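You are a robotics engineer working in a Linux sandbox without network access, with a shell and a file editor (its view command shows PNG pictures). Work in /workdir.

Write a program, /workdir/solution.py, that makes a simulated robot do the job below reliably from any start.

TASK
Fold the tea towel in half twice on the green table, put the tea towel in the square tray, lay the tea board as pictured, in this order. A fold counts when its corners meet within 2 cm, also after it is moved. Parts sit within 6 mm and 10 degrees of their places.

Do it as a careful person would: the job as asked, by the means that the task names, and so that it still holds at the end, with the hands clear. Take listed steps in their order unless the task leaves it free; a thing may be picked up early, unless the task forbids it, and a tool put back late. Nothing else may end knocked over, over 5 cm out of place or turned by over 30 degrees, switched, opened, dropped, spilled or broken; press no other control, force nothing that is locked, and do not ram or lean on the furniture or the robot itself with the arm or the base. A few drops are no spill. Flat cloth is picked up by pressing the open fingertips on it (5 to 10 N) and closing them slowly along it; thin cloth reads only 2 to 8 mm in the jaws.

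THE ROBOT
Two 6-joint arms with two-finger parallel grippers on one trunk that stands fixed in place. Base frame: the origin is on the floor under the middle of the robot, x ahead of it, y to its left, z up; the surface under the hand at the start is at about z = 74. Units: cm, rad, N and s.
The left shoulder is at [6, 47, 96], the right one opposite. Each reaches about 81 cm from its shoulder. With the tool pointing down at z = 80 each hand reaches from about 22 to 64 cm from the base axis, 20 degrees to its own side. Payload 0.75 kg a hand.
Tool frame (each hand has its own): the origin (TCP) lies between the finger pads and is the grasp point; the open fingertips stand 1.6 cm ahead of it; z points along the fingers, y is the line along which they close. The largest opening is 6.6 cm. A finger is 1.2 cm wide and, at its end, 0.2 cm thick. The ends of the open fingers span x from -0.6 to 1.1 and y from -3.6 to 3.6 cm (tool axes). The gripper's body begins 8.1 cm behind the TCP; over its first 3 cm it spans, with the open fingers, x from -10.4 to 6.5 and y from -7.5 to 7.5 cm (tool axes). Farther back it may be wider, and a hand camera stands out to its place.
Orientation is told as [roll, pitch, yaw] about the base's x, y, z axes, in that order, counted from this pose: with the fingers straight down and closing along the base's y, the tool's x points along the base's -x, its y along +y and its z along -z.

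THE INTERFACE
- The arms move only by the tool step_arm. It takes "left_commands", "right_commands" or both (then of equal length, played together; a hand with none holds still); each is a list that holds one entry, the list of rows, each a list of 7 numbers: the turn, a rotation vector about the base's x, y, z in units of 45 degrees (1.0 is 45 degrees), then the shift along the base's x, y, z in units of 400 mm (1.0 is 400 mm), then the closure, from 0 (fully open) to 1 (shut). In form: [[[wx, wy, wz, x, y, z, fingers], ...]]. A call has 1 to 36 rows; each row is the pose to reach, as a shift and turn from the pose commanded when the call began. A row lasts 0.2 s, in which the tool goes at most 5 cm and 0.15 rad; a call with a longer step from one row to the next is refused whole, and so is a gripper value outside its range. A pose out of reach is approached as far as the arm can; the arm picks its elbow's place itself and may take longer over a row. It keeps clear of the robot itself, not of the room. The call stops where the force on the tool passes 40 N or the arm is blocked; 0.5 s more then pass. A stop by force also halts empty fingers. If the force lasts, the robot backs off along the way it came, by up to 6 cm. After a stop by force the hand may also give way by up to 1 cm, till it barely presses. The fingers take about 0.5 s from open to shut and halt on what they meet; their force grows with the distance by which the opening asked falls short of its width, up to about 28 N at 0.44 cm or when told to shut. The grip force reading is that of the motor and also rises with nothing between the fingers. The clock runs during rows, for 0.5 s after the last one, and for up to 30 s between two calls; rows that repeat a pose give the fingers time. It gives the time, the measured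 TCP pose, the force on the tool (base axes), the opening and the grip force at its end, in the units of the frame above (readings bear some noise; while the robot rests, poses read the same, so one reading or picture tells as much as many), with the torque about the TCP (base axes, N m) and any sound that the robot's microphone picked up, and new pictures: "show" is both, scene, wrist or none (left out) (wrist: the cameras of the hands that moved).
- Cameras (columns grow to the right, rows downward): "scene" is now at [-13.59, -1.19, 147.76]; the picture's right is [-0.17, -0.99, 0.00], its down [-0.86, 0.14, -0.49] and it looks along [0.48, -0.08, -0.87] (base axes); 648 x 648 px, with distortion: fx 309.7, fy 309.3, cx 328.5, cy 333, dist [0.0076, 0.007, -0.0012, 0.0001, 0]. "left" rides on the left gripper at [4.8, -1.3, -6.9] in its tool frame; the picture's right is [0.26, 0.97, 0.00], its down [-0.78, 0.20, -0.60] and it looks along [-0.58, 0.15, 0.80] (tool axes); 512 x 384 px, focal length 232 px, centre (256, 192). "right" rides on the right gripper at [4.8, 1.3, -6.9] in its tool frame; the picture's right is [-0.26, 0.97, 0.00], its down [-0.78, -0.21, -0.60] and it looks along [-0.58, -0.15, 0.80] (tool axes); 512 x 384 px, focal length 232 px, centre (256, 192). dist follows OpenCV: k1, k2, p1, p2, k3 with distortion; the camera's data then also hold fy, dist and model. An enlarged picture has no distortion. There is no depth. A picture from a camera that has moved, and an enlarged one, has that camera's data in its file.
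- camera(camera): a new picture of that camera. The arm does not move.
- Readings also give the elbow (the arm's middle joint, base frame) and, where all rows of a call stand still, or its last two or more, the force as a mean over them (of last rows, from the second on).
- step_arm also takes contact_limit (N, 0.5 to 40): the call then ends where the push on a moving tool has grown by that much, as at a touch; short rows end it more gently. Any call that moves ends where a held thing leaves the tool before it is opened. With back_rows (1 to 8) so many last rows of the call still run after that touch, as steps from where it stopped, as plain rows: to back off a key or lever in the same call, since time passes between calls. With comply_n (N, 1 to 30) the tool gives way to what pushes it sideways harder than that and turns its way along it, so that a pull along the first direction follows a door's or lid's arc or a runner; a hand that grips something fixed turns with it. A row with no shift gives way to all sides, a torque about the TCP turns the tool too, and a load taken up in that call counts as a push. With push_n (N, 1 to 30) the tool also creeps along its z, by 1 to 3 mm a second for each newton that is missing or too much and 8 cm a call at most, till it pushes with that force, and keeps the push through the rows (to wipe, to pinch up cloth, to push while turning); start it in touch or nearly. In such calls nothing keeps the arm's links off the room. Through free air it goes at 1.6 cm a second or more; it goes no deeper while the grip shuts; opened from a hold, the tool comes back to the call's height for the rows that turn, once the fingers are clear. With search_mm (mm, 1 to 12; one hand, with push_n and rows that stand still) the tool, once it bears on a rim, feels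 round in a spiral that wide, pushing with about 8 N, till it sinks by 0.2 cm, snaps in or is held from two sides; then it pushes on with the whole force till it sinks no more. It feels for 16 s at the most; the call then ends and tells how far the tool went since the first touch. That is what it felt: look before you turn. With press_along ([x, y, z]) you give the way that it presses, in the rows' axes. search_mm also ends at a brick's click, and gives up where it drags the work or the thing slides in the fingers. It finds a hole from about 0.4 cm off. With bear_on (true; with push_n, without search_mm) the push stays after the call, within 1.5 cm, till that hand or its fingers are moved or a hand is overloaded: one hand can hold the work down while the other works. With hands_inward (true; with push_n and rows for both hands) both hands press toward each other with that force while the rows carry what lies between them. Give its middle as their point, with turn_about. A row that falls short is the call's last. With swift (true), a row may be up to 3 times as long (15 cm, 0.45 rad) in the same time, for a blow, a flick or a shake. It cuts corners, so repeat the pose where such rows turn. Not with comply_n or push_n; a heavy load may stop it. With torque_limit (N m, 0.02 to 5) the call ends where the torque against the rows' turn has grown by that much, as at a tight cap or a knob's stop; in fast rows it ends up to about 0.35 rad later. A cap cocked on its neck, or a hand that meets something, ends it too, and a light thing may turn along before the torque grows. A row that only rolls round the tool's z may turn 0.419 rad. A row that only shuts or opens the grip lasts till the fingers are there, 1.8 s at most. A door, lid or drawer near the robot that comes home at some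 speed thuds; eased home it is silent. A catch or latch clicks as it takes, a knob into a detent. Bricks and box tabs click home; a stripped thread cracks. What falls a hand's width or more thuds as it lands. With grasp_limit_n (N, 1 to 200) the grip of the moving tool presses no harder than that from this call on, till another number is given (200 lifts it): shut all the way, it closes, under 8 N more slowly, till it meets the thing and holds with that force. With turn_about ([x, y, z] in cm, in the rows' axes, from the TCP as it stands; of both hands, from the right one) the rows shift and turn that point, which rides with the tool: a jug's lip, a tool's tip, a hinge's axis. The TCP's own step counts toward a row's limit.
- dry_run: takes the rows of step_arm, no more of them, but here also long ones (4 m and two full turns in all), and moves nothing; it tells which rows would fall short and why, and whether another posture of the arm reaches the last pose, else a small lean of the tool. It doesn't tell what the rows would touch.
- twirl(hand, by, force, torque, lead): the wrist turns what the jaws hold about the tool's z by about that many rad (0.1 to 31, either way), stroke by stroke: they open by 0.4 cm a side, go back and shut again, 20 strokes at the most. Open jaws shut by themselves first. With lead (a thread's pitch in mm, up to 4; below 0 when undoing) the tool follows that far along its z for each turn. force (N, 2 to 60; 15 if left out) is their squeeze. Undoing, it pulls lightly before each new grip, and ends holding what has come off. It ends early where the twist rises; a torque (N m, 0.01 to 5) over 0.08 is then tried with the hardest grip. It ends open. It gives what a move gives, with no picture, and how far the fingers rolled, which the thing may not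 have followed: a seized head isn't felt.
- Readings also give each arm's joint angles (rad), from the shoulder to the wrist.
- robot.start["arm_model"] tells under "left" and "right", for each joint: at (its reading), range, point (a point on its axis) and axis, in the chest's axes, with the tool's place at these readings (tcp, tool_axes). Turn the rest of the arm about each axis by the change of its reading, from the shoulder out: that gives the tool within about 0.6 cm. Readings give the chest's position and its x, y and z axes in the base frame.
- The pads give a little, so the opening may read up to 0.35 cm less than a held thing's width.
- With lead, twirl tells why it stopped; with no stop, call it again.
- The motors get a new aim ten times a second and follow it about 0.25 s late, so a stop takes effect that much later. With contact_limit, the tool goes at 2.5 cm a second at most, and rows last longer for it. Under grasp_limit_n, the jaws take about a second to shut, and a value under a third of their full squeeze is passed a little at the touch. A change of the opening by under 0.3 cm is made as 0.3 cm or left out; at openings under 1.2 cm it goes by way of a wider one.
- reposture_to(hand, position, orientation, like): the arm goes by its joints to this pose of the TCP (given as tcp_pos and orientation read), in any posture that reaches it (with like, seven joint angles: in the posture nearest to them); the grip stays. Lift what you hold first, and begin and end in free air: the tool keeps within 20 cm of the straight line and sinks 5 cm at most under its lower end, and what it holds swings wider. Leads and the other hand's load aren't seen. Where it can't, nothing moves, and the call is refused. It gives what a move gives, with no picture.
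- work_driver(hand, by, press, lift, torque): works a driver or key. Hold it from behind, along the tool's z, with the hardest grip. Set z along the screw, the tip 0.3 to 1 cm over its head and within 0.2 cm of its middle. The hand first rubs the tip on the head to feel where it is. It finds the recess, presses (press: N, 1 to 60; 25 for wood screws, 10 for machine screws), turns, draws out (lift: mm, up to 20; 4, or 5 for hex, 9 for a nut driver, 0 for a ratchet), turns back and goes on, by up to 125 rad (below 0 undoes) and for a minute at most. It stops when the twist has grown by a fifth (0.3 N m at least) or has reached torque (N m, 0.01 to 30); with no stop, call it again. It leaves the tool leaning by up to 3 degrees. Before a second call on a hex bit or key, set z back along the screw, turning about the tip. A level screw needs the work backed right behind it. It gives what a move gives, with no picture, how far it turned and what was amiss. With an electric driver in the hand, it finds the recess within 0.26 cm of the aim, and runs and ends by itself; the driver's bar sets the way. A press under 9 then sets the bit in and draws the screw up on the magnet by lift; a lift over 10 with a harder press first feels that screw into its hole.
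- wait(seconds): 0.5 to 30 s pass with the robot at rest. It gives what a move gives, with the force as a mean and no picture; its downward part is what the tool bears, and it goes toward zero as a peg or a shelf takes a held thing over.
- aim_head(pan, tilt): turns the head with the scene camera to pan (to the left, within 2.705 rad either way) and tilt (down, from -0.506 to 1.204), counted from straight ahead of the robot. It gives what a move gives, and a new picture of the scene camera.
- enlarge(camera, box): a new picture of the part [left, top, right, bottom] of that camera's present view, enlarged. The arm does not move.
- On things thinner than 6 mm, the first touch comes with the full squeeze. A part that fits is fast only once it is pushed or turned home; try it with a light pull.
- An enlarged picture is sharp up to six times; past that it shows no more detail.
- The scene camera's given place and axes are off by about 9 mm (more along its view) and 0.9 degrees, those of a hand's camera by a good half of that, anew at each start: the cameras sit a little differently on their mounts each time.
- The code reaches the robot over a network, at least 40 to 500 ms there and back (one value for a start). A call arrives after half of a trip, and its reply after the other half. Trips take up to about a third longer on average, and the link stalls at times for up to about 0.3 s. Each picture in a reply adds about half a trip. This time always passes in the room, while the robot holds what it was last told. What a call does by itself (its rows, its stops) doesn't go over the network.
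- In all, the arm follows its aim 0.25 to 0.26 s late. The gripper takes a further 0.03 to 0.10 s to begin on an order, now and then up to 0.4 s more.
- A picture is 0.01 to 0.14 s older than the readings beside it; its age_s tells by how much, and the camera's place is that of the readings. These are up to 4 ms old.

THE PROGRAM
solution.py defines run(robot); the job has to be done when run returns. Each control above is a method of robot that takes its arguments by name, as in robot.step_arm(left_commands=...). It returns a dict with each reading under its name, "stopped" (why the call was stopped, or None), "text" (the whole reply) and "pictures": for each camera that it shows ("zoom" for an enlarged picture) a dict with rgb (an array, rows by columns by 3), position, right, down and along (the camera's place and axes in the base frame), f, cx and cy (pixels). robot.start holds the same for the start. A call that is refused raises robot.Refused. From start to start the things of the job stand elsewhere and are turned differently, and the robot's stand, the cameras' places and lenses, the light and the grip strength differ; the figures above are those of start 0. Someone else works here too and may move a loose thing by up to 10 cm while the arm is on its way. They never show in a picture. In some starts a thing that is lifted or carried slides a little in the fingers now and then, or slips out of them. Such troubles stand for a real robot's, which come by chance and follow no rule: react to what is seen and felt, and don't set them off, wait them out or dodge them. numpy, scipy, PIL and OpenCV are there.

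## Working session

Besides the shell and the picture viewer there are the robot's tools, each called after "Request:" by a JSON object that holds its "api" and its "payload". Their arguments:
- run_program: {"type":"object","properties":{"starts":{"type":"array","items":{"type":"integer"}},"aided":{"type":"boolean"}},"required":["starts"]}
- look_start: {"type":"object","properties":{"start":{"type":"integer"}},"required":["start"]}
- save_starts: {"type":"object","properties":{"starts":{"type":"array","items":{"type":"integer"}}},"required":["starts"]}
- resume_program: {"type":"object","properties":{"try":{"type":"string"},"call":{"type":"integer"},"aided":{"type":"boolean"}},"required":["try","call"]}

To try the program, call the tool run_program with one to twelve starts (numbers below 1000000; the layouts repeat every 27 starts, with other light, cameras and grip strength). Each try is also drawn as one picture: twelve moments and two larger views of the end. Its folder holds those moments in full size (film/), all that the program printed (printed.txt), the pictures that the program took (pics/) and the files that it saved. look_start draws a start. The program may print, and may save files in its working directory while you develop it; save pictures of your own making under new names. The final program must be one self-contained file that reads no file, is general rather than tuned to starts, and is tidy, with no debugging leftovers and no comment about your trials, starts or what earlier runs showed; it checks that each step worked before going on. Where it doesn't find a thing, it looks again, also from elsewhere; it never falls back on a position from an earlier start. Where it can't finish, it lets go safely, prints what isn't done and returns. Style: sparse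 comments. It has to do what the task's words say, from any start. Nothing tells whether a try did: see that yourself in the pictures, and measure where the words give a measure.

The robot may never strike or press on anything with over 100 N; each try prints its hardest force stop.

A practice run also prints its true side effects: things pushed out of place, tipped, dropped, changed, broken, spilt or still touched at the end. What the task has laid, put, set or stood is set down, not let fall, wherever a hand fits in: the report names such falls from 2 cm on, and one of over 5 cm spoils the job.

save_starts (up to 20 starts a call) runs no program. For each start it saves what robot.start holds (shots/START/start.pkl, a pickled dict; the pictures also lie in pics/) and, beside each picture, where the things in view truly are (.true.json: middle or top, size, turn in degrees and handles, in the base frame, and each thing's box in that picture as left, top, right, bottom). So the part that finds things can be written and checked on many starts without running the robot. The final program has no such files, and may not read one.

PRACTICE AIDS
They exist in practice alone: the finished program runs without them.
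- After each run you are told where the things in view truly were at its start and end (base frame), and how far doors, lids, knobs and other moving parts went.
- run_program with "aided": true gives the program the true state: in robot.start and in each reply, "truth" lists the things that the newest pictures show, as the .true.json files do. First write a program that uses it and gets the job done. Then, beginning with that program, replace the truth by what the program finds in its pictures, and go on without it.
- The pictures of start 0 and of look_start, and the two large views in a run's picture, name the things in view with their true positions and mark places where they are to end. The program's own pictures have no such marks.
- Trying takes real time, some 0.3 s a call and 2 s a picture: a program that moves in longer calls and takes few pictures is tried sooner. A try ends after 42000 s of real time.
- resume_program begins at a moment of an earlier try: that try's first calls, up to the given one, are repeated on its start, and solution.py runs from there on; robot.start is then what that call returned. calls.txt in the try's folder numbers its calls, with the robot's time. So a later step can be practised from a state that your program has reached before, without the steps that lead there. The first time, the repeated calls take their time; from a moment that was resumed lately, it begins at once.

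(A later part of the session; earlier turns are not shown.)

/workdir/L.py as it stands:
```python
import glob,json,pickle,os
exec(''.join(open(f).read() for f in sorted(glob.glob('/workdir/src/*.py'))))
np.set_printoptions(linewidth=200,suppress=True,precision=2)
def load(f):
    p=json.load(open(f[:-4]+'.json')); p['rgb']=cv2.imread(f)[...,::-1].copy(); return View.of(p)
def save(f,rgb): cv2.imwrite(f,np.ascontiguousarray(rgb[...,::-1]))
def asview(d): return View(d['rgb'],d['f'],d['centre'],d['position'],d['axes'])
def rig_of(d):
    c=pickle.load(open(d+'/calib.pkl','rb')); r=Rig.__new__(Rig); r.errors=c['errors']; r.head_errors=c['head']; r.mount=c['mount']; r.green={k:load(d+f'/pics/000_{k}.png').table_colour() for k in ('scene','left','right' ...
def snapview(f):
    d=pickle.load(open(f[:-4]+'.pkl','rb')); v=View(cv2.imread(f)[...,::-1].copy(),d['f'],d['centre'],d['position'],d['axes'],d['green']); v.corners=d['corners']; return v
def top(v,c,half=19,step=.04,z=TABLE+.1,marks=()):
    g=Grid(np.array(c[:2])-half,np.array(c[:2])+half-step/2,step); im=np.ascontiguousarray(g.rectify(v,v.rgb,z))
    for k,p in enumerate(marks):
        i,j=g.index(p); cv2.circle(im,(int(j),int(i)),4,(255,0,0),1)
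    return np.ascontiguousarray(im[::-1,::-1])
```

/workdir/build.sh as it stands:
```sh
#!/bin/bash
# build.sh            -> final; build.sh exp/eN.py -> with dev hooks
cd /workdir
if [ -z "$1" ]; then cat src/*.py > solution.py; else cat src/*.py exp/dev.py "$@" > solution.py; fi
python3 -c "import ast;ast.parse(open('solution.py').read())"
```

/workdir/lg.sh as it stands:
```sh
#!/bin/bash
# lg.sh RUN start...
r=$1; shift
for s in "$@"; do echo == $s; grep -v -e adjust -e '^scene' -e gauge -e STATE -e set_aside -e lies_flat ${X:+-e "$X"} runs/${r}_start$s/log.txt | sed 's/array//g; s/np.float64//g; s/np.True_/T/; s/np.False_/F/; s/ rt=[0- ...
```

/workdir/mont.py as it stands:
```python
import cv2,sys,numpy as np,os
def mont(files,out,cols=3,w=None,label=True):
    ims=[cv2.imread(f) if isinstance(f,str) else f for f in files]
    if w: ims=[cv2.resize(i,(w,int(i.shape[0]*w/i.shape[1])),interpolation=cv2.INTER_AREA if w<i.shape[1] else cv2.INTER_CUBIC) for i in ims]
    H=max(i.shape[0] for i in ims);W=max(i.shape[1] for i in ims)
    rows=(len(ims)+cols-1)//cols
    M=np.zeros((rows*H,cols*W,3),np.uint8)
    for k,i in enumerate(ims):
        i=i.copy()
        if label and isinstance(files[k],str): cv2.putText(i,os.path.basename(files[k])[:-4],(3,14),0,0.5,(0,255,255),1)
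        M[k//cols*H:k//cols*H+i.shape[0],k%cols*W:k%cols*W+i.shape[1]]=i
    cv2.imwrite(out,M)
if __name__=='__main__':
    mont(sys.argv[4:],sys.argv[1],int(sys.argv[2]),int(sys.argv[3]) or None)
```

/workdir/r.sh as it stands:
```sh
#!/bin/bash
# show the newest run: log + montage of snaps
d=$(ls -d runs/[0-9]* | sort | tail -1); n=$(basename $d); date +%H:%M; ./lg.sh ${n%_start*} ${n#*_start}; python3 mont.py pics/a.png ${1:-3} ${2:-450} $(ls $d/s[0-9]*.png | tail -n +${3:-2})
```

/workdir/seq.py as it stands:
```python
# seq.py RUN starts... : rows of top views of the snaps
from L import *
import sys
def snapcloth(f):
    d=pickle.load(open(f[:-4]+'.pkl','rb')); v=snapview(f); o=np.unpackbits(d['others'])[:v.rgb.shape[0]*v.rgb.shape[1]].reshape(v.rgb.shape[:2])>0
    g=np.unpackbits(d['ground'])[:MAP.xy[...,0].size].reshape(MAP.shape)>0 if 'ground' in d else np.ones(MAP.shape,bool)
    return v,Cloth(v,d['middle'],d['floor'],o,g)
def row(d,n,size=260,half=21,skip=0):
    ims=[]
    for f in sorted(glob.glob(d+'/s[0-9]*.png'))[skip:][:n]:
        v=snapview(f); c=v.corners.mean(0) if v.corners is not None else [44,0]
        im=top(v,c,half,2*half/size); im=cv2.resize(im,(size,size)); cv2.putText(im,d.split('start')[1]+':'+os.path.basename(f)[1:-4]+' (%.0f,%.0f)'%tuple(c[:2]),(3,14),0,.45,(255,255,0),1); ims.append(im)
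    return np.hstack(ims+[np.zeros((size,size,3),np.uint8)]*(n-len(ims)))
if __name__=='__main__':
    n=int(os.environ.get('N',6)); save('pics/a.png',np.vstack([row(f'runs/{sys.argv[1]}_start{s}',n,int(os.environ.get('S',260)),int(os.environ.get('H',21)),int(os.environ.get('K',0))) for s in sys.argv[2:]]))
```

```bash
cd /workdir && ./r.sh 4 400 2
```

```text
09:38
== 14
#202 t=370.5 SNAP [[30.9, 6.5, 0.1], [31.6, 5.7, 0.1], [32.5, 6.6, 0.1], [32.4, 7.5, 0.2]] top 76.5
 landed [-0.08 0.18 0.19] 0.0 [[34.19, 4.44, 0.36], [30.47, 4.43, 0.01]]
#207 t=378.2 SNAP land [[31.0, 6.3, 74.3], [31.7, 5.5, 74.1], [32.6, 6.4, 74.1], [32.5, 7.4, 74.4]] open 0.27 top 76.6 jaws [3.74, 6.61]
#209 t=379.6 SNAP i [[30.9, 6.1, 74.3], [31.6, 5.4, 74.1], [32.4, 6.3, 74.1], [32.2, 7.3, 74.4]] open 0.27 top 76.6 jaws [2.77, 6.61]
[[0.0, 0.0, 0.0], [0.7, -0.7, -0.2], [1.5, 0.2, -0.2], [1.3, 1.2, 0.1]] [[33.94, 4.35, 0.37], [31.19, 4.35, 0.09]]
#211 t=380.9 SNAP i [[31.0, 6.0, 74.4], [31.5, 5.2, 74.1], [32.3, 6.2, 74.1], [31.8, 7.2, 74.1]] open 0.27 top 76.4 jaws [2.05, 6.61]
[[0.0, 0.0, 0.0], [0.5, -0.8, -0.3], [1.3, 0.2, -0.3], [0.8, 1.2, -0.3]] [[33.53, 4.26, 0.36], [31.49, 4.26, 0.17]]
 [call 212 stopped] stopped in row 2 (left hand): the held thing left the tool; the commanded pose is now the 
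#214 t=386.5 SNAP [[30.7, 6.2, 0.1], [31.3, 5.3, 0.1], [32.2, 6.2, 0.1], [31.7, 7.0, 0.1]] top 76.4
 landed [-0.09 0.12 0.27] 0.0 [[34.2, 4.07, 0.36], [31.25, 4.07, 0.18]]
#219 t=394.1 SNAP land [[30.9, 6.0, 74.3], [31.5, 5.1, 74.1], [32.4, 6.0, 74.1], [31.9, 6.8, 74.3]] open 0.27 top 76.4 jaws [2.95, 6.61]
#221 t=395.9 SNAP i [[31.0, 6.0, 74.3], [31.6, 5.1, 74.1], [32.4, 6.0, 74.1], [31.7, 6.7, 74.3]] open 0.27 top 76.4 jaws [2.45, 6.61]
[[0.0, 0.0, 0.0], [0.6, -0.9, -0.2], [1.4, 0.0, -0.2], [0.7, 0.7, 0.0]] [[34.03, 4.03, 0.36], [31.59, 4.03, 0.21]]
#223 t=397.7 SNAP i [[30.9, 5.9, 74.3], [31.6, 5.1, 74.1], [32.4, 6.0, 74.1], [31.9, 6.4, 75.6]] open 0.27 top 76.3 jaws [1.82, 6.61]
[[0.0, 0.0, 0.0], [0.7, -0.8, -0.2], [1.5, 0.1, -0.2], [1.0, 0.5, 1.3]] [[33.81, 3.98, 0.37], [32.0, 3.98, 0.25]]
#226 t=403.3 SNAP [[30.6, 6.0, 0.1], [31.2, 5.1, 0.1], [32.2, 6.0, 0.1], [31.4, 6.7, 0.2]] top 76.2
```

View /workdir/pics/a.png

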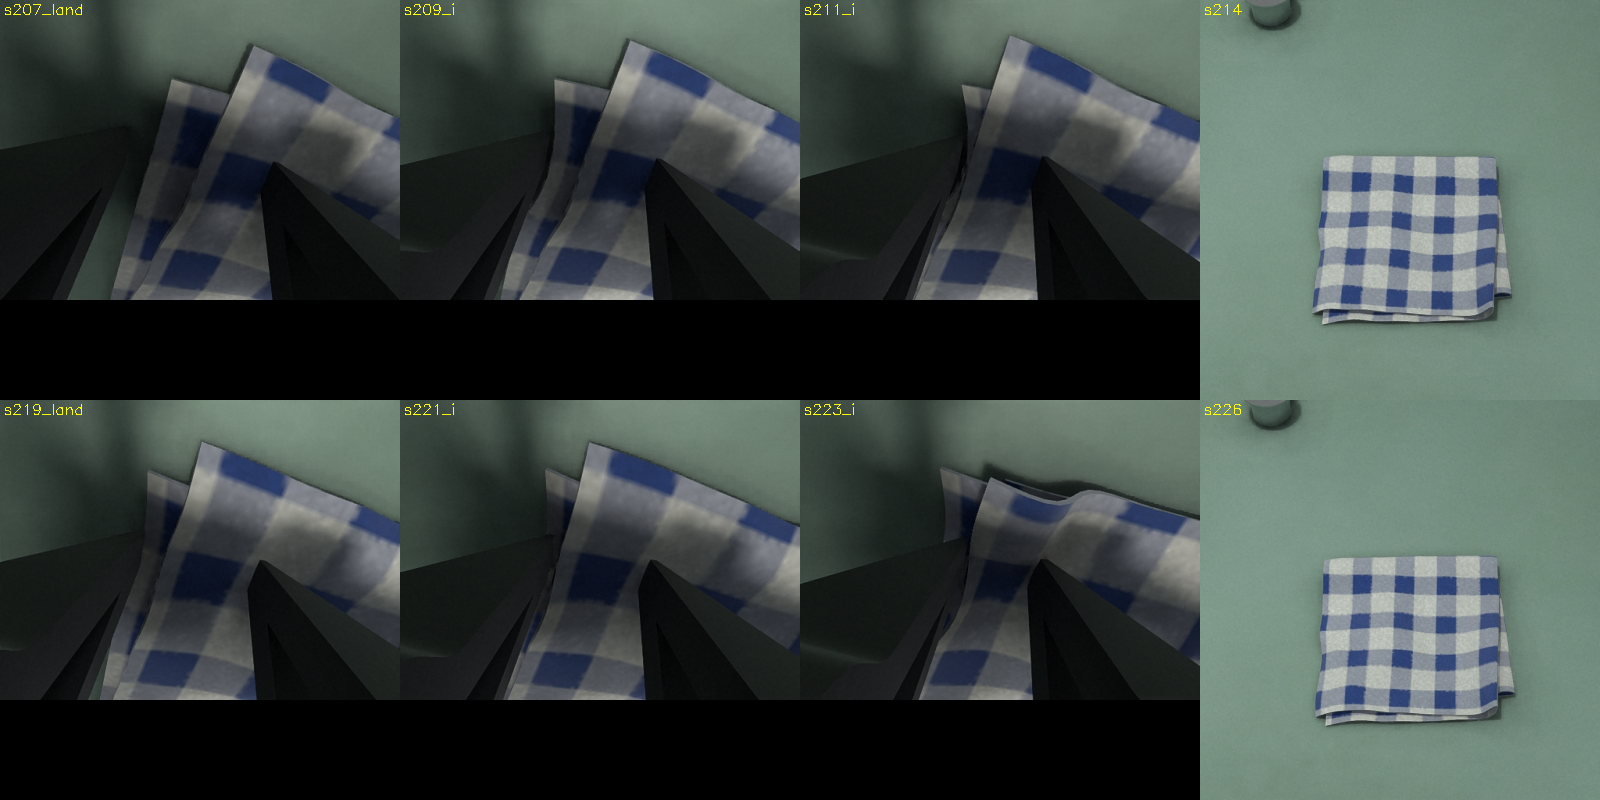

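```bash
cd /workdir; cat zones.py fake.py off.py; cat src/e_porter.py src/f_hands.py
```

```text
from fake import *
np.set_printoptions(precision=1)
tiles=[]
for s in range(27):
    S=fake_scene(s); P=Porter(None,S); S.survey=lambda:None
    def carry(t,p,pl): t.foot=p.foot; return True
    P.carry=carry; F=Folder(None,S,P); P.clear(within(at(F.place,0.),FOLDING_SIZE,MAP.xy))
    h=S.heights(towel=0); im=np.zeros(MAP.shape+(3,),np.uint8); im[S.ground]=(70,110,70); im[within(at(F.place,0.),FOLDING_SIZE,MAP.xy)]+=50; im[h>TABLE]=np.clip((h[h>TABLE]-TABLE)*35+60,0,255)[:,None].astype(np.uint8)*np.array([0,1,1],np.uint8)
    im=np.ascontiguousarray(im[::-1,::-1]); cv2.putText(im,f'{s} {F.place[0]:.0f},{F.place[1]:.0f}',(2,14),0,.5,(255,255,255)); tiles.append(im)
tiles+= [tiles[0]*0]*3
cv2.imwrite('pics/a.png',np.vstack([np.hstack(tiles[i:i+5]) for i in range(0,30,5)]))
from L import *
from plans import things
import time
KN={'cup stand':STAND,'celadon cup':CUP,'small clay pot':POT,'steel infuser':INFUSER,'clay lid':LID}
def fake_scene(s):
    T=things(s); S=Scene.__new__(Scene); S.loose=[]; S.laid=[]; S.clutter=np.full(MAP.shape,TABLE)
    for t in T:
        n=t['name']; c=t.get('centre',t.get('top')); pl=np.array([c[0],c[1],np.radians(t.get('yaw',0))])
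        if n in KN: S.loose.append(Thing(KN[n],at(c,TABLE),pl[2] if 'pot' in n else 0.))
        elif n=='basket': S.tray=pl
        elif 'tea board' in n: S.board=pl
        elif n=='green table': S.ground=within(pl,np.array(t['size'])+[0,2.5],MAP.xy); tab=c
        elif 'towel' in n:
            S.towel=fill_hull(np.zeros(MAP.shape,np.uint8),np.stack(MAP.index(np.array(t['corners']+t['own_corners'])),-1)[:,::-1])>0
    S.clutter[(MAP.xy[...,0]>tab[0]+14)&(MAP.xy[...,1]>tab[1]-44)&(MAP.xy[...,1]<tab[1]-2)]=TABLE+30
    S.clutter[(MAP.xy[...,1]>tab[1]+23)]=TABLE+2
    return S
def goals(b):
    G=[Thing(STAND,at(on_board(b,r),DECK)) for r in STAND_RINGS]; G.sort(key=lambda g:g.foot[1])
    G+=[Thing(CUP,g.foot+.8*UP) for g in G]; p=at(on_board(b,POT_RING),DECK)
    return G+[Thing(POT,p,b[2]),Thing(INFUSER,p+2.25*UP),Thing(LID,p+5.3*UP)]
if __name__=='__main__':
  for s in range(27):
    t0=time.time(); S=fake_scene(s); S.towel[:]=False; P=Porter(None,S); out=[]
    for g in goals(S.board):
        c=[t for t in S.loose if t.kind is g.kind]
        if not c: out.append('MISSING'); continue
        t=min(c,key=lambda t:norm(t.foot-g.foot)); o=''
        for k in range(4):
            stop,pl=P.next_leg(t,g) or (None,None)
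            if stop is None: o+='FAIL'; break
            r=carry_route(S,t,stop,pl); o+=f'{pl.hand[0]}{np.degrees(pl.lean):.0f}({pl.cost:.1f},h{max(x[0][2] for x in r)-grasp_pose(Thing(t.kind,at([0,0],TABLE)),pl.lean,0)[0][2]:.0f},s{max(strain(pl.hand,*x[:2]) for x in r):.1f})'; t.foot,t.yaw=stop.foot,stop.yaw
            if stop is g: break
        S.loose.remove(t); S.laid.append(t); out.append(g.kind.name[-3:]+':'+o)
    print(s,' '.join(out),round(time.time()-t0),flush=True)
from seq import *
class R0:
    n=0;t=0
def offline(d,name):
    D=pickle.load(open(f'{d}/{name}.pkl','rb')); S=Scene.__new__(Scene); S.__dict__.update(D['scene']); S.loose,S.laid=[[Thing(KINDS[k],f,y,p) for k,f,y,p in D[n]] for n in('loose','laid')]
    F=Folder.__new__(Folder); F.scene=S; F.place=D['place']; F.home=F.place-2.3*AHEAD; F.room=Room(S.heights(towel=0)); F.rig=None
    f=[f for f in sorted(glob.glob(d+'/s[0-9]*.png')) if int(os.path.basename(f)[1:4])<D['n']][-1]
    v,cl=snapcloth(f); return F,v,cl
def why(F,steps,o=3.0):
    print('  strain',[round(float(max(strain(h,*p) for h,p in st.items())),1) for st in steps]); print('  spare',[round(float(min(F.room.spare(*p,o) for p in st.values())),1) for st in steps])
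    if len(steps[0])==2: print('  gap',[round(float(hand_gap(st)),1) for st in steps])


# ---------------------------------------------------------------- planning grasps and ways

LEANS = np.radians([0, 10, 20, 30, 38, 45, 50, 55, 60])
YAWS = np.radians(np.arange(0, 360, 10))


@cache
def gripper_points(opening):
    """Points on the gripper's hull in tool axes, each with how far it lies behind the fingertips."""
    points = [[x, side * (opening / 2 + y), TIP - back] for back in (0, 0.7, 1.4, 2.2, 3.5, 5, 6.5, 8) for side in (1, -1)
              for x in (-0.6 - 0.1 * back, 0, 0.6 + 0.22 * back) for y in (0, 0.3 + 0.33 * back)]
    points += [[x, y, -6.4] for x in (3.0, 6.5) for y in (-3.5, 0, 3.5)]
    points += [[x, y, z] for x in (-3.5, 0, 3.5) for y in (-7.5, -5.2, 5.2, 7.5) for z in (-8.1, -12)]
    points += [[x, y, z] for z, back in ((-8.1, -10.4), (-10.7, -10.4), (-13.3, -12.3), (-16, -12.3))
               for x in np.linspace(back, 6.5, 8) for y in (-3.3, 0, 3.3)]
    points += [[x, y, z] for x in (-5, 0, 5) for y in (-4, 0, 4) for z in (-19, -22.5)]
    return np.array(points), np.minimum(TIP - np.array(points)[:, 2], 9)


class Room:
    """Tells how far the gripper stays from a map of heights."""

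    def __init__(self, heights):
        self.levels = TABLE + np.r_[np.arange(0, 10, 0.25), 20]
        self.gaps = np.stack([MAP.distance_to(heights > level + 0.01) for level in self.levels]) - MAP.step / 2

    def spare(self, position, axes, opening):
        points, back = gripper_points(opening)
        points = position + points @ axes.T
        level = np.searchsorted(self.levels, points[:, 2] + 0.05 - 0.1 * back) - 1
        gaps = self.gaps[(np.maximum(level, 0), *MAP.index(points))]
        return np.where((level < 0) & (back > 2), -1, gaps - 0.08 * back).min()


def grasp_pose(thing, lean, yaw):
    kind, axes = thing.kind, tool(yaw, lean, yaw)
    height = kind.grip + (0.1 if kind is POT else 0.3) * np.sin(lean)
    return thing.foot + height * UP + (kind.depth - TIP) * axes[:, 2], axes


def grasp_costs(hand, thing, room):
    """What each grasp costs, by lean and by yaw from the thing's own; infinite if blocked or out of reach."""
    costs = np.full((len(LEANS), len(YAWS)), np.inf)
    distance = norm((thing.foot - SHOULDER[hand])[:2])
    off = np.abs(wrap(thing.yaw + YAWS - bearing(hand, thing.foot)))
    for row, lean in enumerate(LEANS):
        near_enough = np.hypot(distance - 22 * np.sin(lean) * np.cos(off), 20 * np.sin(lean) * np.sin(off)) < 60
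        for column in np.flatnonzero(near_enough & (off < (1.5 if row else 2.7))):
            position, axes = grasp_pose(thing, lean, thing.yaw + YAWS[column])
            spare = room.spare(position, axes, thing.kind.jaws())
            effort = strain(hand, position, axes) if spare > 0.1 else 1
            if effort < 1:
                costs[row, column] = 1.5 * effort ** 2 + 3 * max(0, 1 - spare) + 0.15 * off[column]
    return costs + LEANS[:, None] * (1.5 if thing.kind in (CUP, INFUSER, LID) else 2.5)


@dataclass
class Plan:
    cost: float
    hand: str
    lean: float
    taking: float   # the hand's yaw from the thing's own, where it is taken and where it is set down
    setting: float


def best_plan(kind, taking, setting):
    """Join the grasp costs of both hands at two places. The pot keeps its yaw in the hand."""
    plans = []
    for hand in HANDS:
        if kind is POT:
            total = taking[hand] + setting[hand]
            row, first = np.unravel_index(np.argmin(total), total.shape)
            last = first
        else:
            total = taking[hand].min(1) + setting[hand].min(1)
            row = np.argmin(total)
            first, last = np.argmin(taking[hand][row]), np.argmin(setting[hand][row])
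        plans.append(Plan(total.min(), hand, LEANS[row], YAWS[first], YAWS[last]))
    return min(plans, key=lambda plan: plan.cost)


def shortest_way(cost, start, end):
    """The cheapest way over the map, smoothed, in steps of about 1 cm."""
    cost = cost[::2, ::2]
    node = np.arange(cost.size).reshape(cost.shape)
    pairs = [(node[:-1], node[1:]), (node[:, :-1], node[:, 1:]), (node[:-1, :-1], node[1:, 1:]),
             (node[:-1, 1:], node[1:, :-1])]
    a, b = (np.concatenate([pair[k].ravel() for pair in pairs]) for k in (0, 1))
    xy = MAP.xy[::2, ::2].reshape(-1, 2)
    graph = coo_matrix((norm(xy[a] - xy[b]) * (cost.flat[a] + cost.flat[b]), (a, b)), shape=(cost.size,) * 2)
    first, last = (np.argmin(norm(xy - point[:2])) for point in (start, end))
    onward = dijkstra(graph, directed=False, indices=last, return_predecessors=True)[1]
    nodes = [first]
    while nodes[-1] != last:
        nodes.append(onward[nodes[-1]])
    way = np.vstack([start[:2], xy[nodes][1:-1], end[:2]])
    straight = np.linspace(way[0], way[-1], len(way))
    way[1:-1] = (straight + ndimage.gaussian_filter1d(way - straight, 1.5, axis=0))[1:-1]
    return way


def carry_route(scene, thing, place, plan):
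    """Waypoints that keep a held thing low, round what stands in the way where that is possible."""
    hand, kind = plan.hand, thing.kind
    heights = scene.heights([thing], towel=6.5).astype(np.float32)
    tall = heights > TABLE + 20
    heights[tall] = TABLE
    radius = norm(MAP.xy - SHOULDER[hand][:2])
    ends = [norm((end.foot - SHOULDER[hand])[:2]) for end in (thing, place)]
    awkward = np.maximum(radius - max(*ends, 55), 0) + np.maximum(min(*ends, 27 + 20 * np.sin(plan.lean)) - radius, 0)
    rise = cv2.dilate(heights, disc((kind.span + 2.4) / MAP.step)) - TABLE
    awkward += 3 * np.maximum(13 - MAP.distance_to(tall), 0) + 2 * ~shrunk(scene.ground, 6)
    way = shortest_way(1 + 0.3 * rise ** 2 + 5 * awkward, thing.foot, place.foot)
    offs = [wrap(end.yaw + yaw - bearing(hand, end.foot)) for end, yaw in ((thing, plan.taking), (place, plan.setting))]
    count = int(max(len(way) / 3.2, abs(offs[1] - offs[0]) / 0.1)) + 2
    way = np.stack([np.interp(np.linspace(0, len(way) - 1, count), np.arange(len(way)), v) for v in way.T], 1)
    padded = cv2.dilate(heights, disc(1.2 / MAP.step))
    body = np.vstack([at(radius * CIRCLE[::4], 0.0) for radius in np.arange(0.1, kind.radius + 0.2, 0.7)])
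    poses, needs = [], []
    for xy, off in zip(way, np.linspace(*offs, count)):
        yaw = bearing(hand, xy) + off
        position, axes = grasp_pose(Thing(kind, at(xy, 0.0)), plan.lean, yaw)
        points = [at(xy, 0.0) + body, position + gripper_points(kind.width)[0] @ axes.T]
        for limb in POT_LIMBS if kind is POT else ():
            points.append(at(xy + limb[:, :1] * heading(yaw - plan.taking), limb[:, 1] - 0.8))
        points = np.vstack(points)
        poses.append((position, axes))
        needs.append(np.max(padded[MAP.index(points)] - points[:, 2]) + 1.7)
    needs = ndimage.maximum_filter1d(needs, 3)
    needs = np.max([need - 2.5 * np.abs(np.arange(count) - k) for k, need in enumerate(needs)], 0)
    return [(position + need * UP, axes, None) for (position, axes), need in zip(poses, needs)]


# ---------------------------------------------------------------- moving the tea things

CRUISE = TABLE + 13.5
LOOK_BACK = 6.5


def other(hand):
    return HANDS[1 - HANDS.index(hand)]


class Porter:
    """Picks up the tea things and sets them down."""

    def __init__(self, rig, scene):
        self.rig, self.scene = rig, scene

    def options(self, thing, place, room=None):
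        """Grasp costs for a thing as if it stood at a place."""
        under = [laid for laid in self.scene.laid if norm((laid.foot - place.foot)[:2]) < 1.5]
        room = room or Room(self.scene.heights([thing, *under]))
        return {hand: grasp_costs(hand, place, room) for hand in HANDS}

    def free_spots(self, thing, cost, count):
        """The best places for a thing on the bare table, by a map of costs."""
        span = thing.kind.span
        gap = MAP.distance_to(self.scene.heights([thing]) > TABLE) - span
        cost = cost + 4 * np.maximum(2.6 - gap, 0) ** 2
        cost[(gap < 1.4) | (MAP.distance_to(~self.scene.ground) < thing.kind.radius + 2.8)] = np.inf
        for _ in range(count):
            if cost.min() == np.inf:
                return
            xy = MAP.peak(-cost)
            yield Thing(thing.kind, at(xy, TABLE), thing.yaw)
            cost[norm(MAP.xy - xy) < 3.5] = np.inf

    def stepping_stones(self, thing, taking, setting):
        """Stops on the table on the way to a place, each with the cost of the whole way and the plan to get there."""
        room = Room(self.scene.heights([thing]))
        takers = [hand for hand in HANDS if np.isfinite(taking[hand]).any()]
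        if not takers:
            return
        far = [np.min([norm(MAP.xy - SHOULDER[hand][:2]) for hand in hands], 0) for hands in (takers, ["right"])]
        cost = sum(np.abs(np.clip(reach, 40, 54) - reach) for reach in far) + 0.05 * norm(MAP.xy - thing.foot[:2])
        for spot in self.free_spots(thing, cost, 10):
            there = self.options(thing, spot, room)
            for steps in range(0, len(YAWS), 2) if thing.kind is POT else [0]:
                turned = {hand: np.roll(costs, -steps, 1) for hand, costs in there.items()}
                first, second = best_plan(thing.kind, taking, turned), best_plan(thing.kind, turned, setting)
                stop = Thing(thing.kind, spot.foot, spot.yaw + YAWS[steps])
                yield first.cost + second.cost + 0.03 * norm(spot.foot - thing.foot) + 1.0, stop, first

    def workable(self, thing, place, plan):
        return plan.cost < np.inf and all(strain(plan.hand, position, axes) < 1.1
                                          for position, axes, _ in carry_route(self.scene, thing, place, plan))

    def next_leg(self, thing, place):
        """Where a thing goes next on its way to a place, and by which plan; None if there is no way."""
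        taking, setting = self.options(thing, thing), self.options(thing, place)
        direct = best_plan(thing.kind, taking, setting)
        if direct.cost < 3.5 and self.workable(thing, place, direct):
            return place, direct
        legs = [(direct.cost, place, direct), *self.stepping_stones(thing, taking, setting)]
        for cost, stop, plan in sorted(legs, key=lambda leg: leg[0])[:60]:
            if cost < np.inf and self.workable(thing, stop, plan):
                return stop, plan
        return None

    def fly(self, hand, position, axes, opening):
        """Bring an empty hand to a pose from above, with the other hand out of the way."""
        rig = self.rig
        if norm(rig.position(other(hand)) - PARK[other(hand)]) > 5:
            rig.park([other(hand)])
        here, top = rig.position(hand), max(CRUISE, position[2] + 1.5)
        way = [(at(here, top), None, None)] if here[2] < top - 1 else []
        rig.move({hand: way + [(at(position, top), axes, opening), (position, None, None)]})

    def observe(self, hand, thing):
        """A thing as the hand's camera sees it near where it should be, or None."""
        kind = thing.kind
        view = self.rig.look(hand, thing.foot + kind.rims[0][1] * UP, kind.span + 1.5)
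        foot, proof = fit_rims(view, kind, thing.foot, 1.2)
        return Thing(kind, foot, pot_yaw(view, foot) if kind is POT else 0.0, proof) if proof > 0.55 else None

    def approach(self, hand, position, axes, back, entry, tolerance):
        """Come to a pose against the direction back, lined up before the last stretch, the entry."""
        rig = self.rig
        for attempt in range(3):
            for gap in (1.3, 0.7, 0.3):
                if rig.go(hand, position + (entry + gap) * back, axes, rows=2, speed=2.0):
                    return False
                error = rig.position(hand) - position - (entry + gap) * back
                lined_up = norm(np.cross(error, back)) < tolerance * (1 + attempt / 2 + (gap < 0.5) / 2)
                if lined_up and gap < 1 and abs(error @ back) < 0.25:
                    break
            if lined_up:
                break
            rig.go(hand, position + (entry + 2.2) * back, axes)
        else:
            return False
        for gap in (entry / 2, 0.0) if entry > 2 else (0.0,):
            if rig.go(hand, position + gap * back, axes, rows=2, speed=0.7):
                return False
        if (rig.position(hand) - position) @ back > 0.15:
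            rig.go(hand, position, axes)
        return abs((rig.position(hand) - position) @ back) < 0.45

    def let_go(self, hand, kind):
        position, axes = self.rig.pose(hand)
        self.rig.move({hand: [(None, None, kind.jaws(0.6))] * 2 + [
            (position - 2 * axes[:, 2], None, None), (position - LOOK_BACK * axes[:, 2], None, kind.jaws())]}, rows=2)

    def holds(self, hand, kind):
        return -0.75 < self.rig.opening(hand) - kind.width < 0.45

    def take(self, thing, plan):
        rig, hand, kind = self.rig, plan.hand, thing.kind
        yaw = thing.yaw + plan.taking
        position, axes = grasp_pose(thing, plan.lean, yaw)
        self.fly(hand, position - LOOK_BACK * axes[:, 2], axes, kind.jaws())
        seen = self.observe(hand, thing)
        if seen is None:
            return False
        thing.foot = seen.foot
        position, axes = grasp_pose(thing, plan.lean, yaw)
        entry = kind.height - kind.grip + kind.depth + kind.radius * np.sin(plan.lean) / 2
        if self.approach(hand, position, axes, -axes[:, 2], entry, 0.2):
            rig.move({hand: [(None, None, kind.width + 1.0 if kind is POT else 0.0)] * 2}, grasp_limit_n=20)
            if self.holds(hand, kind):
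                return True
        self.let_go(hand, kind)
        return False

    def in_hand(self, hand, kind, foot):
        """Where a held thing's foot really is, given where it should be."""
        view = self.rig.look(hand, foot + kind.rims[0][1] * UP, kind.rims[0][0] + 1.0)
        seen, proof = fit_rims(view, kind, foot, 0.7)
        return seen if proof > 0.4 else foot

    def carry(self, thing, place, plan):
        """Take a thing to a place. Tells whether it was seen there in the end; the scene is kept up to date."""
        rig, hand, kind = self.rig, plan.hand, thing.kind
        if not self.take(thing, plan):
            return False
        position, axes = rig.pose(hand)
        offset = axes.T @ (thing.foot - position) * [1, 0, 1]
        seated = place.foot[2] > TABLE
        entry, drop = kind.sink * seated, 0.6 * (kind is INFUSER and seated)
        route = carry_route(self.scene, thing, place, plan)
        goal, axes = grasp_pose(place, plan.lean, place.yaw + plan.setting)
        hover = goal + (entry + 2.2) * UP
        route += [(at(hover, max(hover[2] + 0.8, route[-1][0][2])), None, None), (hover, None, None)]
        done = not rig.move({hand: route[:1] + route}, speed=3.4) and self.holds(hand, kind)
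        if done:
            if seated:
                position, held = rig.pose(hand)
                offset = held.T @ (self.in_hand(hand, kind, position + held @ offset) - position)
            goal = place.foot + drop * UP - axes @ offset
            done = self.approach(hand, goal, axes, UP, entry - drop, 0.12 if seated else 0.6)
        self.let_go(hand, kind)
        seen = self.observe(hand, place) if done else None
        if seen is not None:
            thing.foot, thing.yaw = seen.foot, seen.yaw
        return seen is not None

    def bring(self, thing, place):
        """Carry a thing to a place, by stops on the table if need be."""
        for _ in range(4):
            leg = self.next_leg(thing, place)
            if leg is None or not self.carry(thing, *leg):
                return False
            if leg[0] is place:
                return True
        return False

    def ease(self, thing):
        return min(costs.min() for costs in self.options(thing, thing).values())

    def set_aside(self, thing, keep_out):
        """Move a thing to a free spot of the table outside an area."""
        taking, room = self.options(thing, thing), Room(self.scene.heights([thing]))
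        takers = [hand for hand in HANDS if np.isfinite(taking[hand]).any()]
        if not takers:
            return False
        reach = np.min([norm(MAP.xy - SHOULDER[hand][:2]) for hand in takers], 0)
        margin = MAP.distance_to(keep_out) - thing.kind.span
        cost = np.abs(np.clip(reach, 28, 56) - reach) + 0.05 * norm(MAP.xy - thing.foot[:2]) + np.maximum(4 - margin, 0)
        legs = []
        for rank, spot in enumerate(self.free_spots(thing, np.where(margin > 0.5, cost, np.inf), 10)):
            plan = best_plan(thing.kind, taking, self.options(thing, spot, room))
            legs.append((plan.cost + 0.3 * rank, spot, plan))
        for _, spot, plan in sorted(legs, key=lambda leg: leg[0]):
            if self.workable(thing, spot, plan):
                return self.carry(thing, spot, plan)
        return False

    def make_way(self, thing):
        """Move the nearest neighbour that can be taken away from a thing that cannot."""
        for neighbour in sorted(self.scene.loose, key=lambda near: norm(near.foot - thing.foot))[1:4]:
            if self.ease(neighbour) < np.inf:
                return self.set_aside(neighbour, norm(MAP.xy - thing.foot[:2]) < 13)
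        return False

    def clear(self, area):
        """Take the tea things off an area of the table."""
        for _ in range(16):
            gap = MAP.distance_to(area)
            inside = [thing for thing in self.scene.loose if gap[MAP.index(thing.foot)] < thing.kind.span - 0.3]
            if not inside:
                return
            thing = min(inside, key=self.ease)
            if self.ease(thing) < np.inf:
                self.set_aside(thing, area)
            elif not self.make_way(thing):
                return
            self.scene.survey()

    def search(self):
        """Look over the table with the hands' cameras for things that the head does not see."""
        for hand, side in (("right", -1), ("left", 1)):
            for x, y in ((30, 22), (30, 52), (48, 50), (48, 20), (36, 0)):
                if not any(self.scene.missing(kind) for kind in KINDS):
                    return
                position = np.array([x, side * y, TABLE + 27])
                self.fly(hand, position, facing(position, at([x + 18, side * y], TABLE), 0.65, 0.0), JAW)
                view = self.rig.calibrated(hand, self.rig.raw_look(hand, position - 27 * UP, 60))
                self.scene.spot(view, [x - 5, side * y - 22], [x + 38, side * y + 22])

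    def lay(self, kind, place_now):
        """Put a thing of a kind in its place on the board, and see that it sits there."""
        scene = self.scene
        for _ in range(7):
            scene.survey()
            if not any(thing.kind is kind for thing in scene.loose):
                self.search()
            place = place_now()
            choice = [(self.ease(thing) + 0.03 * norm(thing.foot - place.foot), thing)
                      for thing in scene.loose if thing.kind is kind]
            if not choice:
                continue
            cost, thing = min(choice, key=lambda entry: entry[0])
            if cost == np.inf:
                self.make_way(thing)
                continue
            for slack in (1.0, 1.3, 1.6):
                if not self.bring(thing, place):
                    break
                if norm((thing.foot - place.foot)[:2]) < 0.25 * slack and abs(wrap(thing.yaw - place.yaw)) < 0.08 * slack:
                    scene.loose.remove(thing)
                    scene.laid.append(thing)
                    return thing
        raise Trouble(f"a {kind.name} could not be put in its place")

    def lay_board(self):
        scene = self.scene
        rings = sorted(STAND_RINGS, key=lambda ring: -norm(on_board(scene.board, ring) - SHOULDER["right"][:2]))
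        stands = [self.lay(STAND, lambda: Thing(STAND, at(on_board(scene.board, ring), DECK))) for ring in rings]
        for stand in stands:
            self.lay(CUP, lambda: Thing(CUP, stand.foot + 0.8 * UP))
        pot = self.lay(POT, lambda: Thing(POT, at(on_board(scene.board, POT_RING), DECK), scene.board[2]))
        self.lay(INFUSER, lambda: Thing(INFUSER, pot.foot + 2.25 * UP))
        self.lay(LID, lambda: Thing(LID, pot.foot + 5.3 * UP))
```

```bash
cd /workdir && ./build.sh && time python3 zones.py
```

```text
real	0m54.268s
user	0m55.734s
sys	0m5.217s
```

View /workdir/pics/a.png

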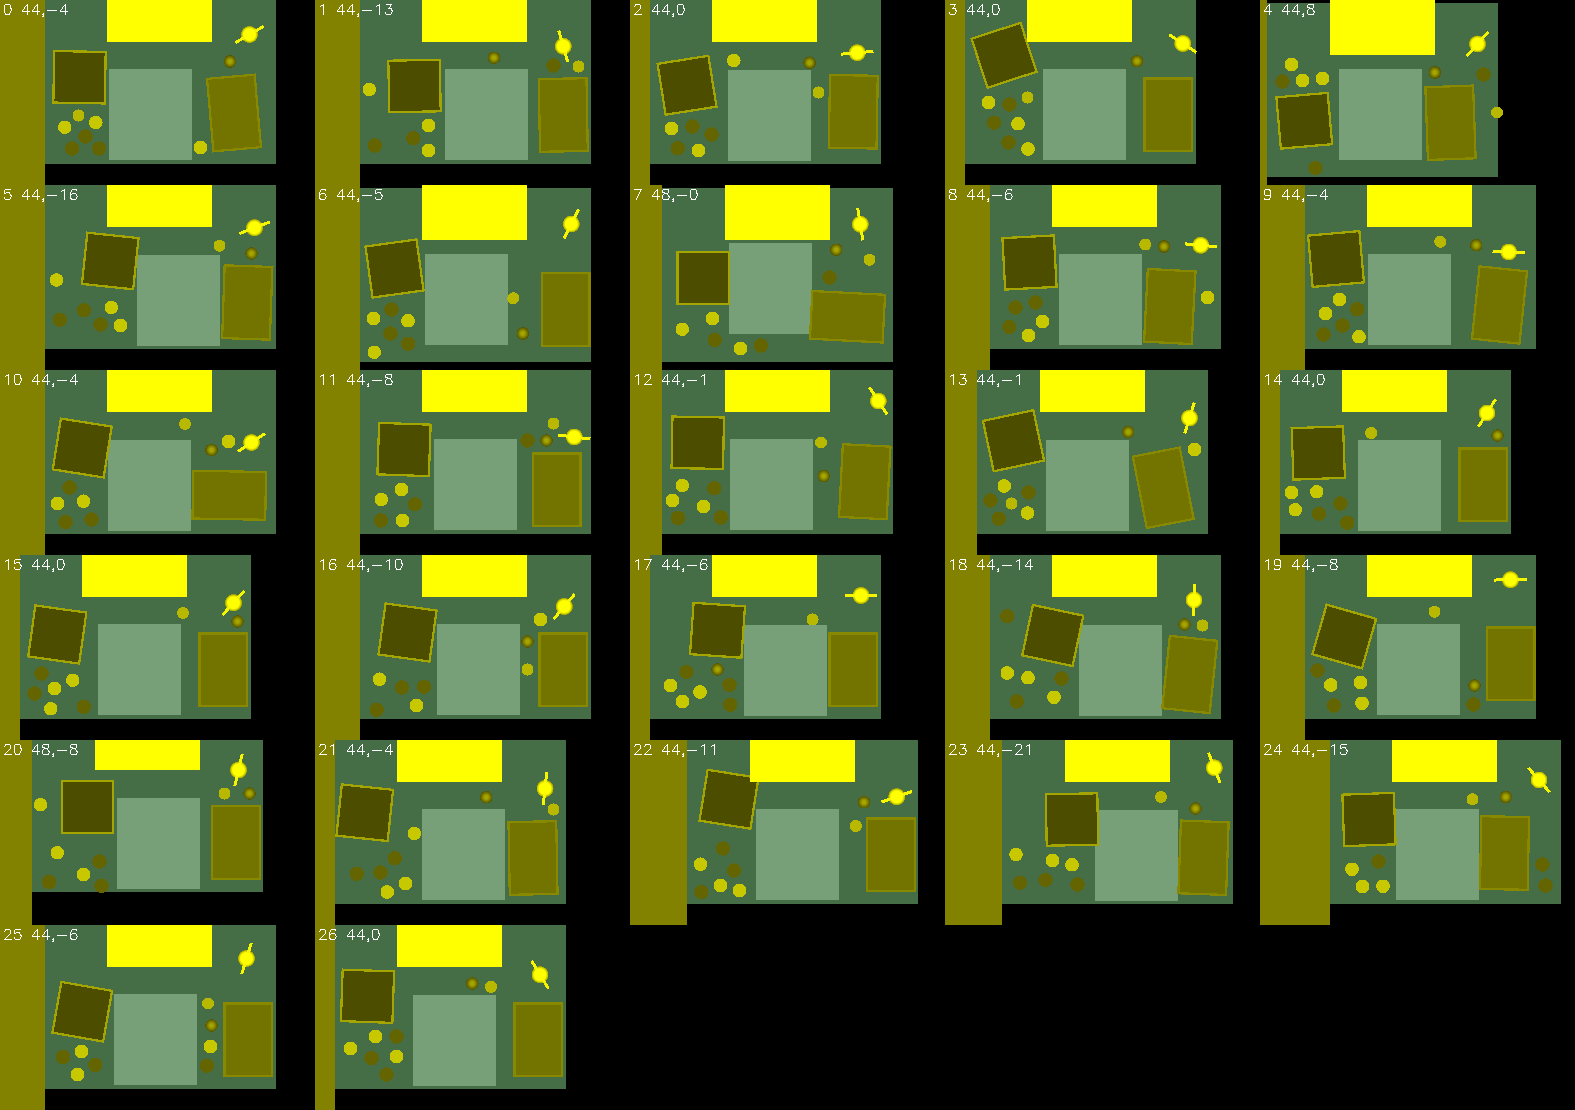

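```bash
cd /workdir && cat seq.py lg.sh; ls -d runs/02[5-7]* | tr '\n' ' '; python3 seq.py 026 $(ls -d runs/026* | sed 's/.*start//' | head -5)
```

```text
# seq.py RUN starts... : rows of top views of the snaps
from L import *
import sys
def snapcloth(f):
    d=pickle.load(open(f[:-4]+'.pkl','rb')); v=snapview(f); o=np.unpackbits(d['others'])[:v.rgb.shape[0]*v.rgb.shape[1]].reshape(v.rgb.shape[:2])>0
    g=np.unpackbits(d['ground'])[:MAP.xy[...,0].size].reshape(MAP.shape)>0 if 'ground' in d else np.ones(MAP.shape,bool)
    return v,Cloth(v,d['middle'],d['floor'],o,g)
def row(d,n,size=260,half=21,skip=0):
    ims=[]
    for f in sorted(glob.glob(d+'/s[0-9]*.png'))[skip:][:n]:
        v=snapview(f); c=v.corners.mean(0) if v.corners is not None else [44,0]
        im=top(v,c,half,2*half/size); im=cv2.resize(im,(size,size)); cv2.putText(im,d.split('start')[1]+':'+os.path.basename(f)[1:-4]+' (%.0f,%.0f)'%tuple(c[:2]),(3,14),0,.45,(255,255,0),1); ims.append(im)
    return np.hstack(ims+[np.zeros((size,size,3),np.uint8)]*(n-len(ims)))
if __name__=='__main__':
    n=int(os.environ.get('N',6)); save('pics/a.png',np.vstack([row(f'runs/{sys.argv[1]}_start{s}',n,int(os.environ.get('S',260)),int(os.environ.get('H',21)),int(os.environ.get('K',0))) for s in sys.argv[2:]]))
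#!/bin/bash
# lg.sh RUN start...
r=$1; shift
for s in "$@"; do echo == $s; grep -v -e adjust -e '^scene' -e gauge -e STATE -e set_aside -e lies_flat ${X:+-e "$X"} runs/${r}_start$s/log.txt | sed 's/array//g; s/np.float64//g; s/np.True_/T/; s/np.False_/F/; s/ rt=[0-9]*//; s/  */ /g' | cut -c1-${W:-200}; done
runs/025_start11 runs/025_start12 runs/025_start14 runs/025_start15 runs/025_start17 runs/025_start19 runs/025_start20 runs/025_start22 runs/026_start1 runs/026_start11 runs/026_start12 runs/026_start13 runs/026_start14 runs/026_start15 runs/026_start17 runs/026_start19 runs/026_start20 runs/026_start22 runs/027_start14 
```

View /workdir/pics/a.png

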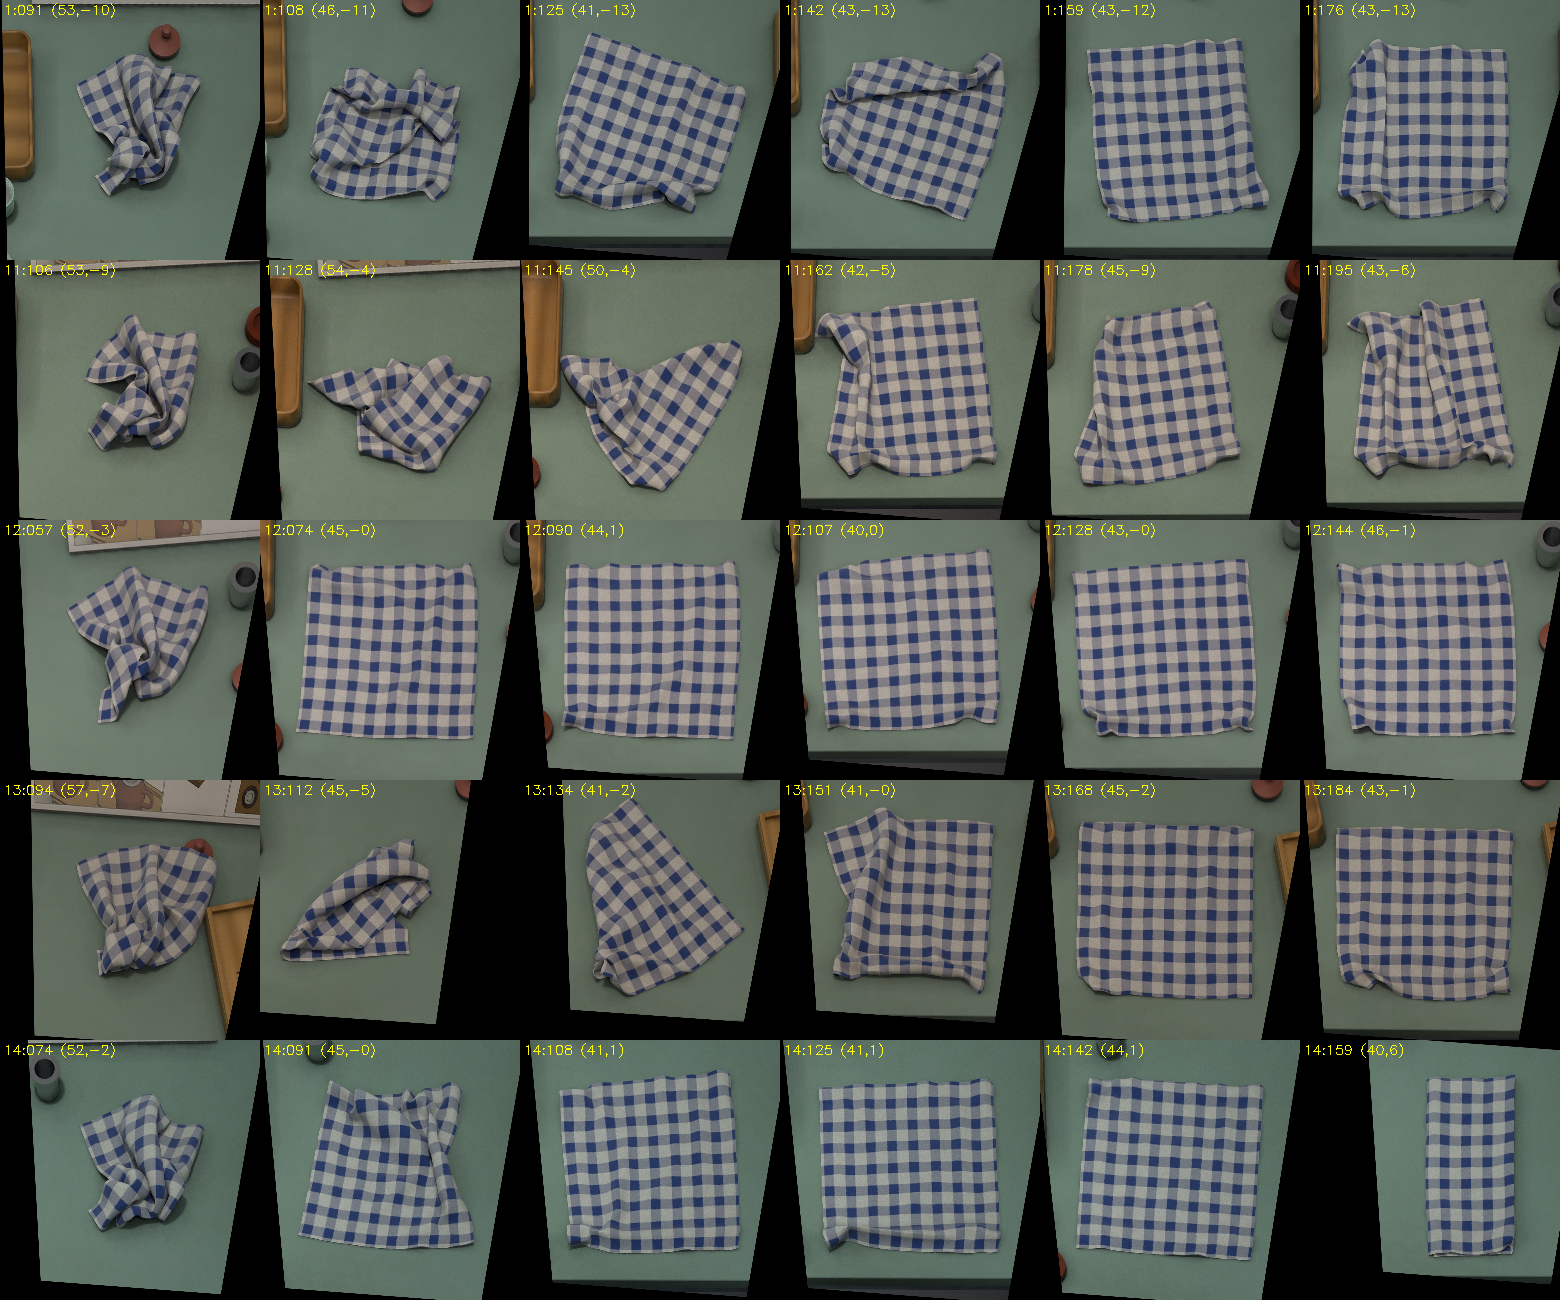

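```bash
cd /workdir && python3 seq.py 026 15 17 19 20 22; W=230 X='flaws' ./lg.sh 026 1 11 13 14 17 19 20 22 | awk '/^==/{n=0} {if(n<5)print; n++}'
```

```text
== 1
zone [ 44. -12.4]
#91 t=136.0 SNAP [[45.8, -4.6, 0.1], [46.6, -14.3, 0.1], [60.9, -20.5, 0.1], [60.5, -1.5, 0.1]] top 79.7
 plan 17.1 (1, F)
#97 t=149.6 pinch True [('left', ([55.45, -5.97]), 327, 48, 'tip-aim', ([ 0.35, -0.4 , 0.4 ]), 1.66), ('right', ([ 59. , -18.08]), 74, 22, 'tip-aim', ([0.6 , 0.11, 0.38]), 1.73)]
== 11
zone [44. -7.2]
#106 t=148.0 SNAP [[46.3, -1.9, 0.5], [50.5, -14.2, 0.1], [60.5, -16.7, 0.2], [54.7, -1.4, 0.1]] top 79.2
 plan 20.1 (1, F)
 [call 117 stopped] stopped in row 5 (left hand): the held thing left the tool; the commanded pose is now the 
== 13
zone [44. -1.6]
#94 t=149.0 SNAP [[49.6, -1.8, 0.1], [51.2, -10.8, 0.1], [62.0, -17.9, 0.3], [63.4, 1.7, 0.1]] top 78.9
 plan 20.1 (1, F)
#100 t=165.4 pinch True [('left', ([59.93, -2.11]), 309, 48, 'tip-aim', ([ 0.42, -0.39, 0.43]), 1.15), ('right', ([ 58.25, -17.98]), 57, 12, 'tip-aim', ([0.41, 0.06, 0.24]), 1.08)]
== 14
zone [43.2 0. ]
#74 t=105.5 SNAP [[44.7, 4.7, 0.1], [45.7, -7.1, 0.1], [57.1, -11.8, 0.1], [58.5, 6.2, 0.1]] top 79.5
 plan 17.9 (1, F)
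#80 t=118.1 pinch True [('left', ([55.3 , 2.48]), 298, 36, 'tip-aim', ([ 0.37, -0.32, 0.3 ]), 0.22), ('right', ([ 54.61, -10.82]), 60, 36, 'tip-aim', ([0.69, 0.24, 0.41]), 0.16)]
== 17
zone [43.2 -6. ]
#74 t=101.6 SNAP [[49.3, 4.9, 0.7], [49.3, -5.2, 0.1], [62.2, -8.8, 0.1], [63.3, 1.3, 0.6]] top 80.0
 plan 16.0 (-1, F)
#90 t=140.1 pinch True [('left', ([48.14, 2.02]), -54, 36, 'tip-aim', ([ 0.67, -0.7 , 0.59]), 0.23), ('right', ([61.81, -7.28]), 198, -30, 'tip-aim', ([0.47, 0.52, 0.56]), 0.28)]
== 19
zone [44. -7.2]
#90 t=132.5 SNAP [[43.3, -6.3, 0.3], [43.3, -15.7, 0.1], [57.5, -19.0, 0.2], [52.7, -3.0, 0.1]] top 79.6
 plan 22.1 (1, F)
#101 t=159.6 pinch True [('left', ([54.21, -7.65]), 312, 48, 'tip-aim', ([ 0.32, -0.7 , 0.28]), 0.19), ('right', ([ 57.7 , -17.74]), 89, 36, 'tip-aim', ([0.37, 0.18, 0.4 ]), 0.21)]
== 20
zone [48.4 -7.6]
#108 t=172.5 SNAP [[50.0, -0.2, 0.1], [57.5, -8.2, 0.1], [66.2, -15.6, 0.2], [60.0, -0.3, 0.1]] top 79.7
 plan 20.4 (-1, F)
#114 t=192.2 pinch True [('left', ([52.27, -2.16]), -74, 36, 'tip-aim', ([ 0.38, -0.53, 0.33]), 0.22), ('right', ([ 63.63, -16.4 ]), 178, -30, 'tip-aim', ([0.75, 0.5 , 0.66]), 0.2)]
== 22
zone [ 44. -10.4]
#59 t=83.2 SNAP [[47.9, -5.9, 1.2], [54.9, -19.1, 0.1], [66.0, -24.7, 0.1], [65.7, -6.7, 0.1]] top 79.8
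 plan 22.6 (-1, F)
#75 t=120.2 pinch True [('left', ([51.72, -8.23]), -37, 48, 'tip-aim', ([ 0.38, -0.89, 0.54]), 0.16), ('right', ([ 65.93, -22.81]), 169, -30, 'tip-aim', ([0.41, 0.31, 0.64]), 0.35)]
```

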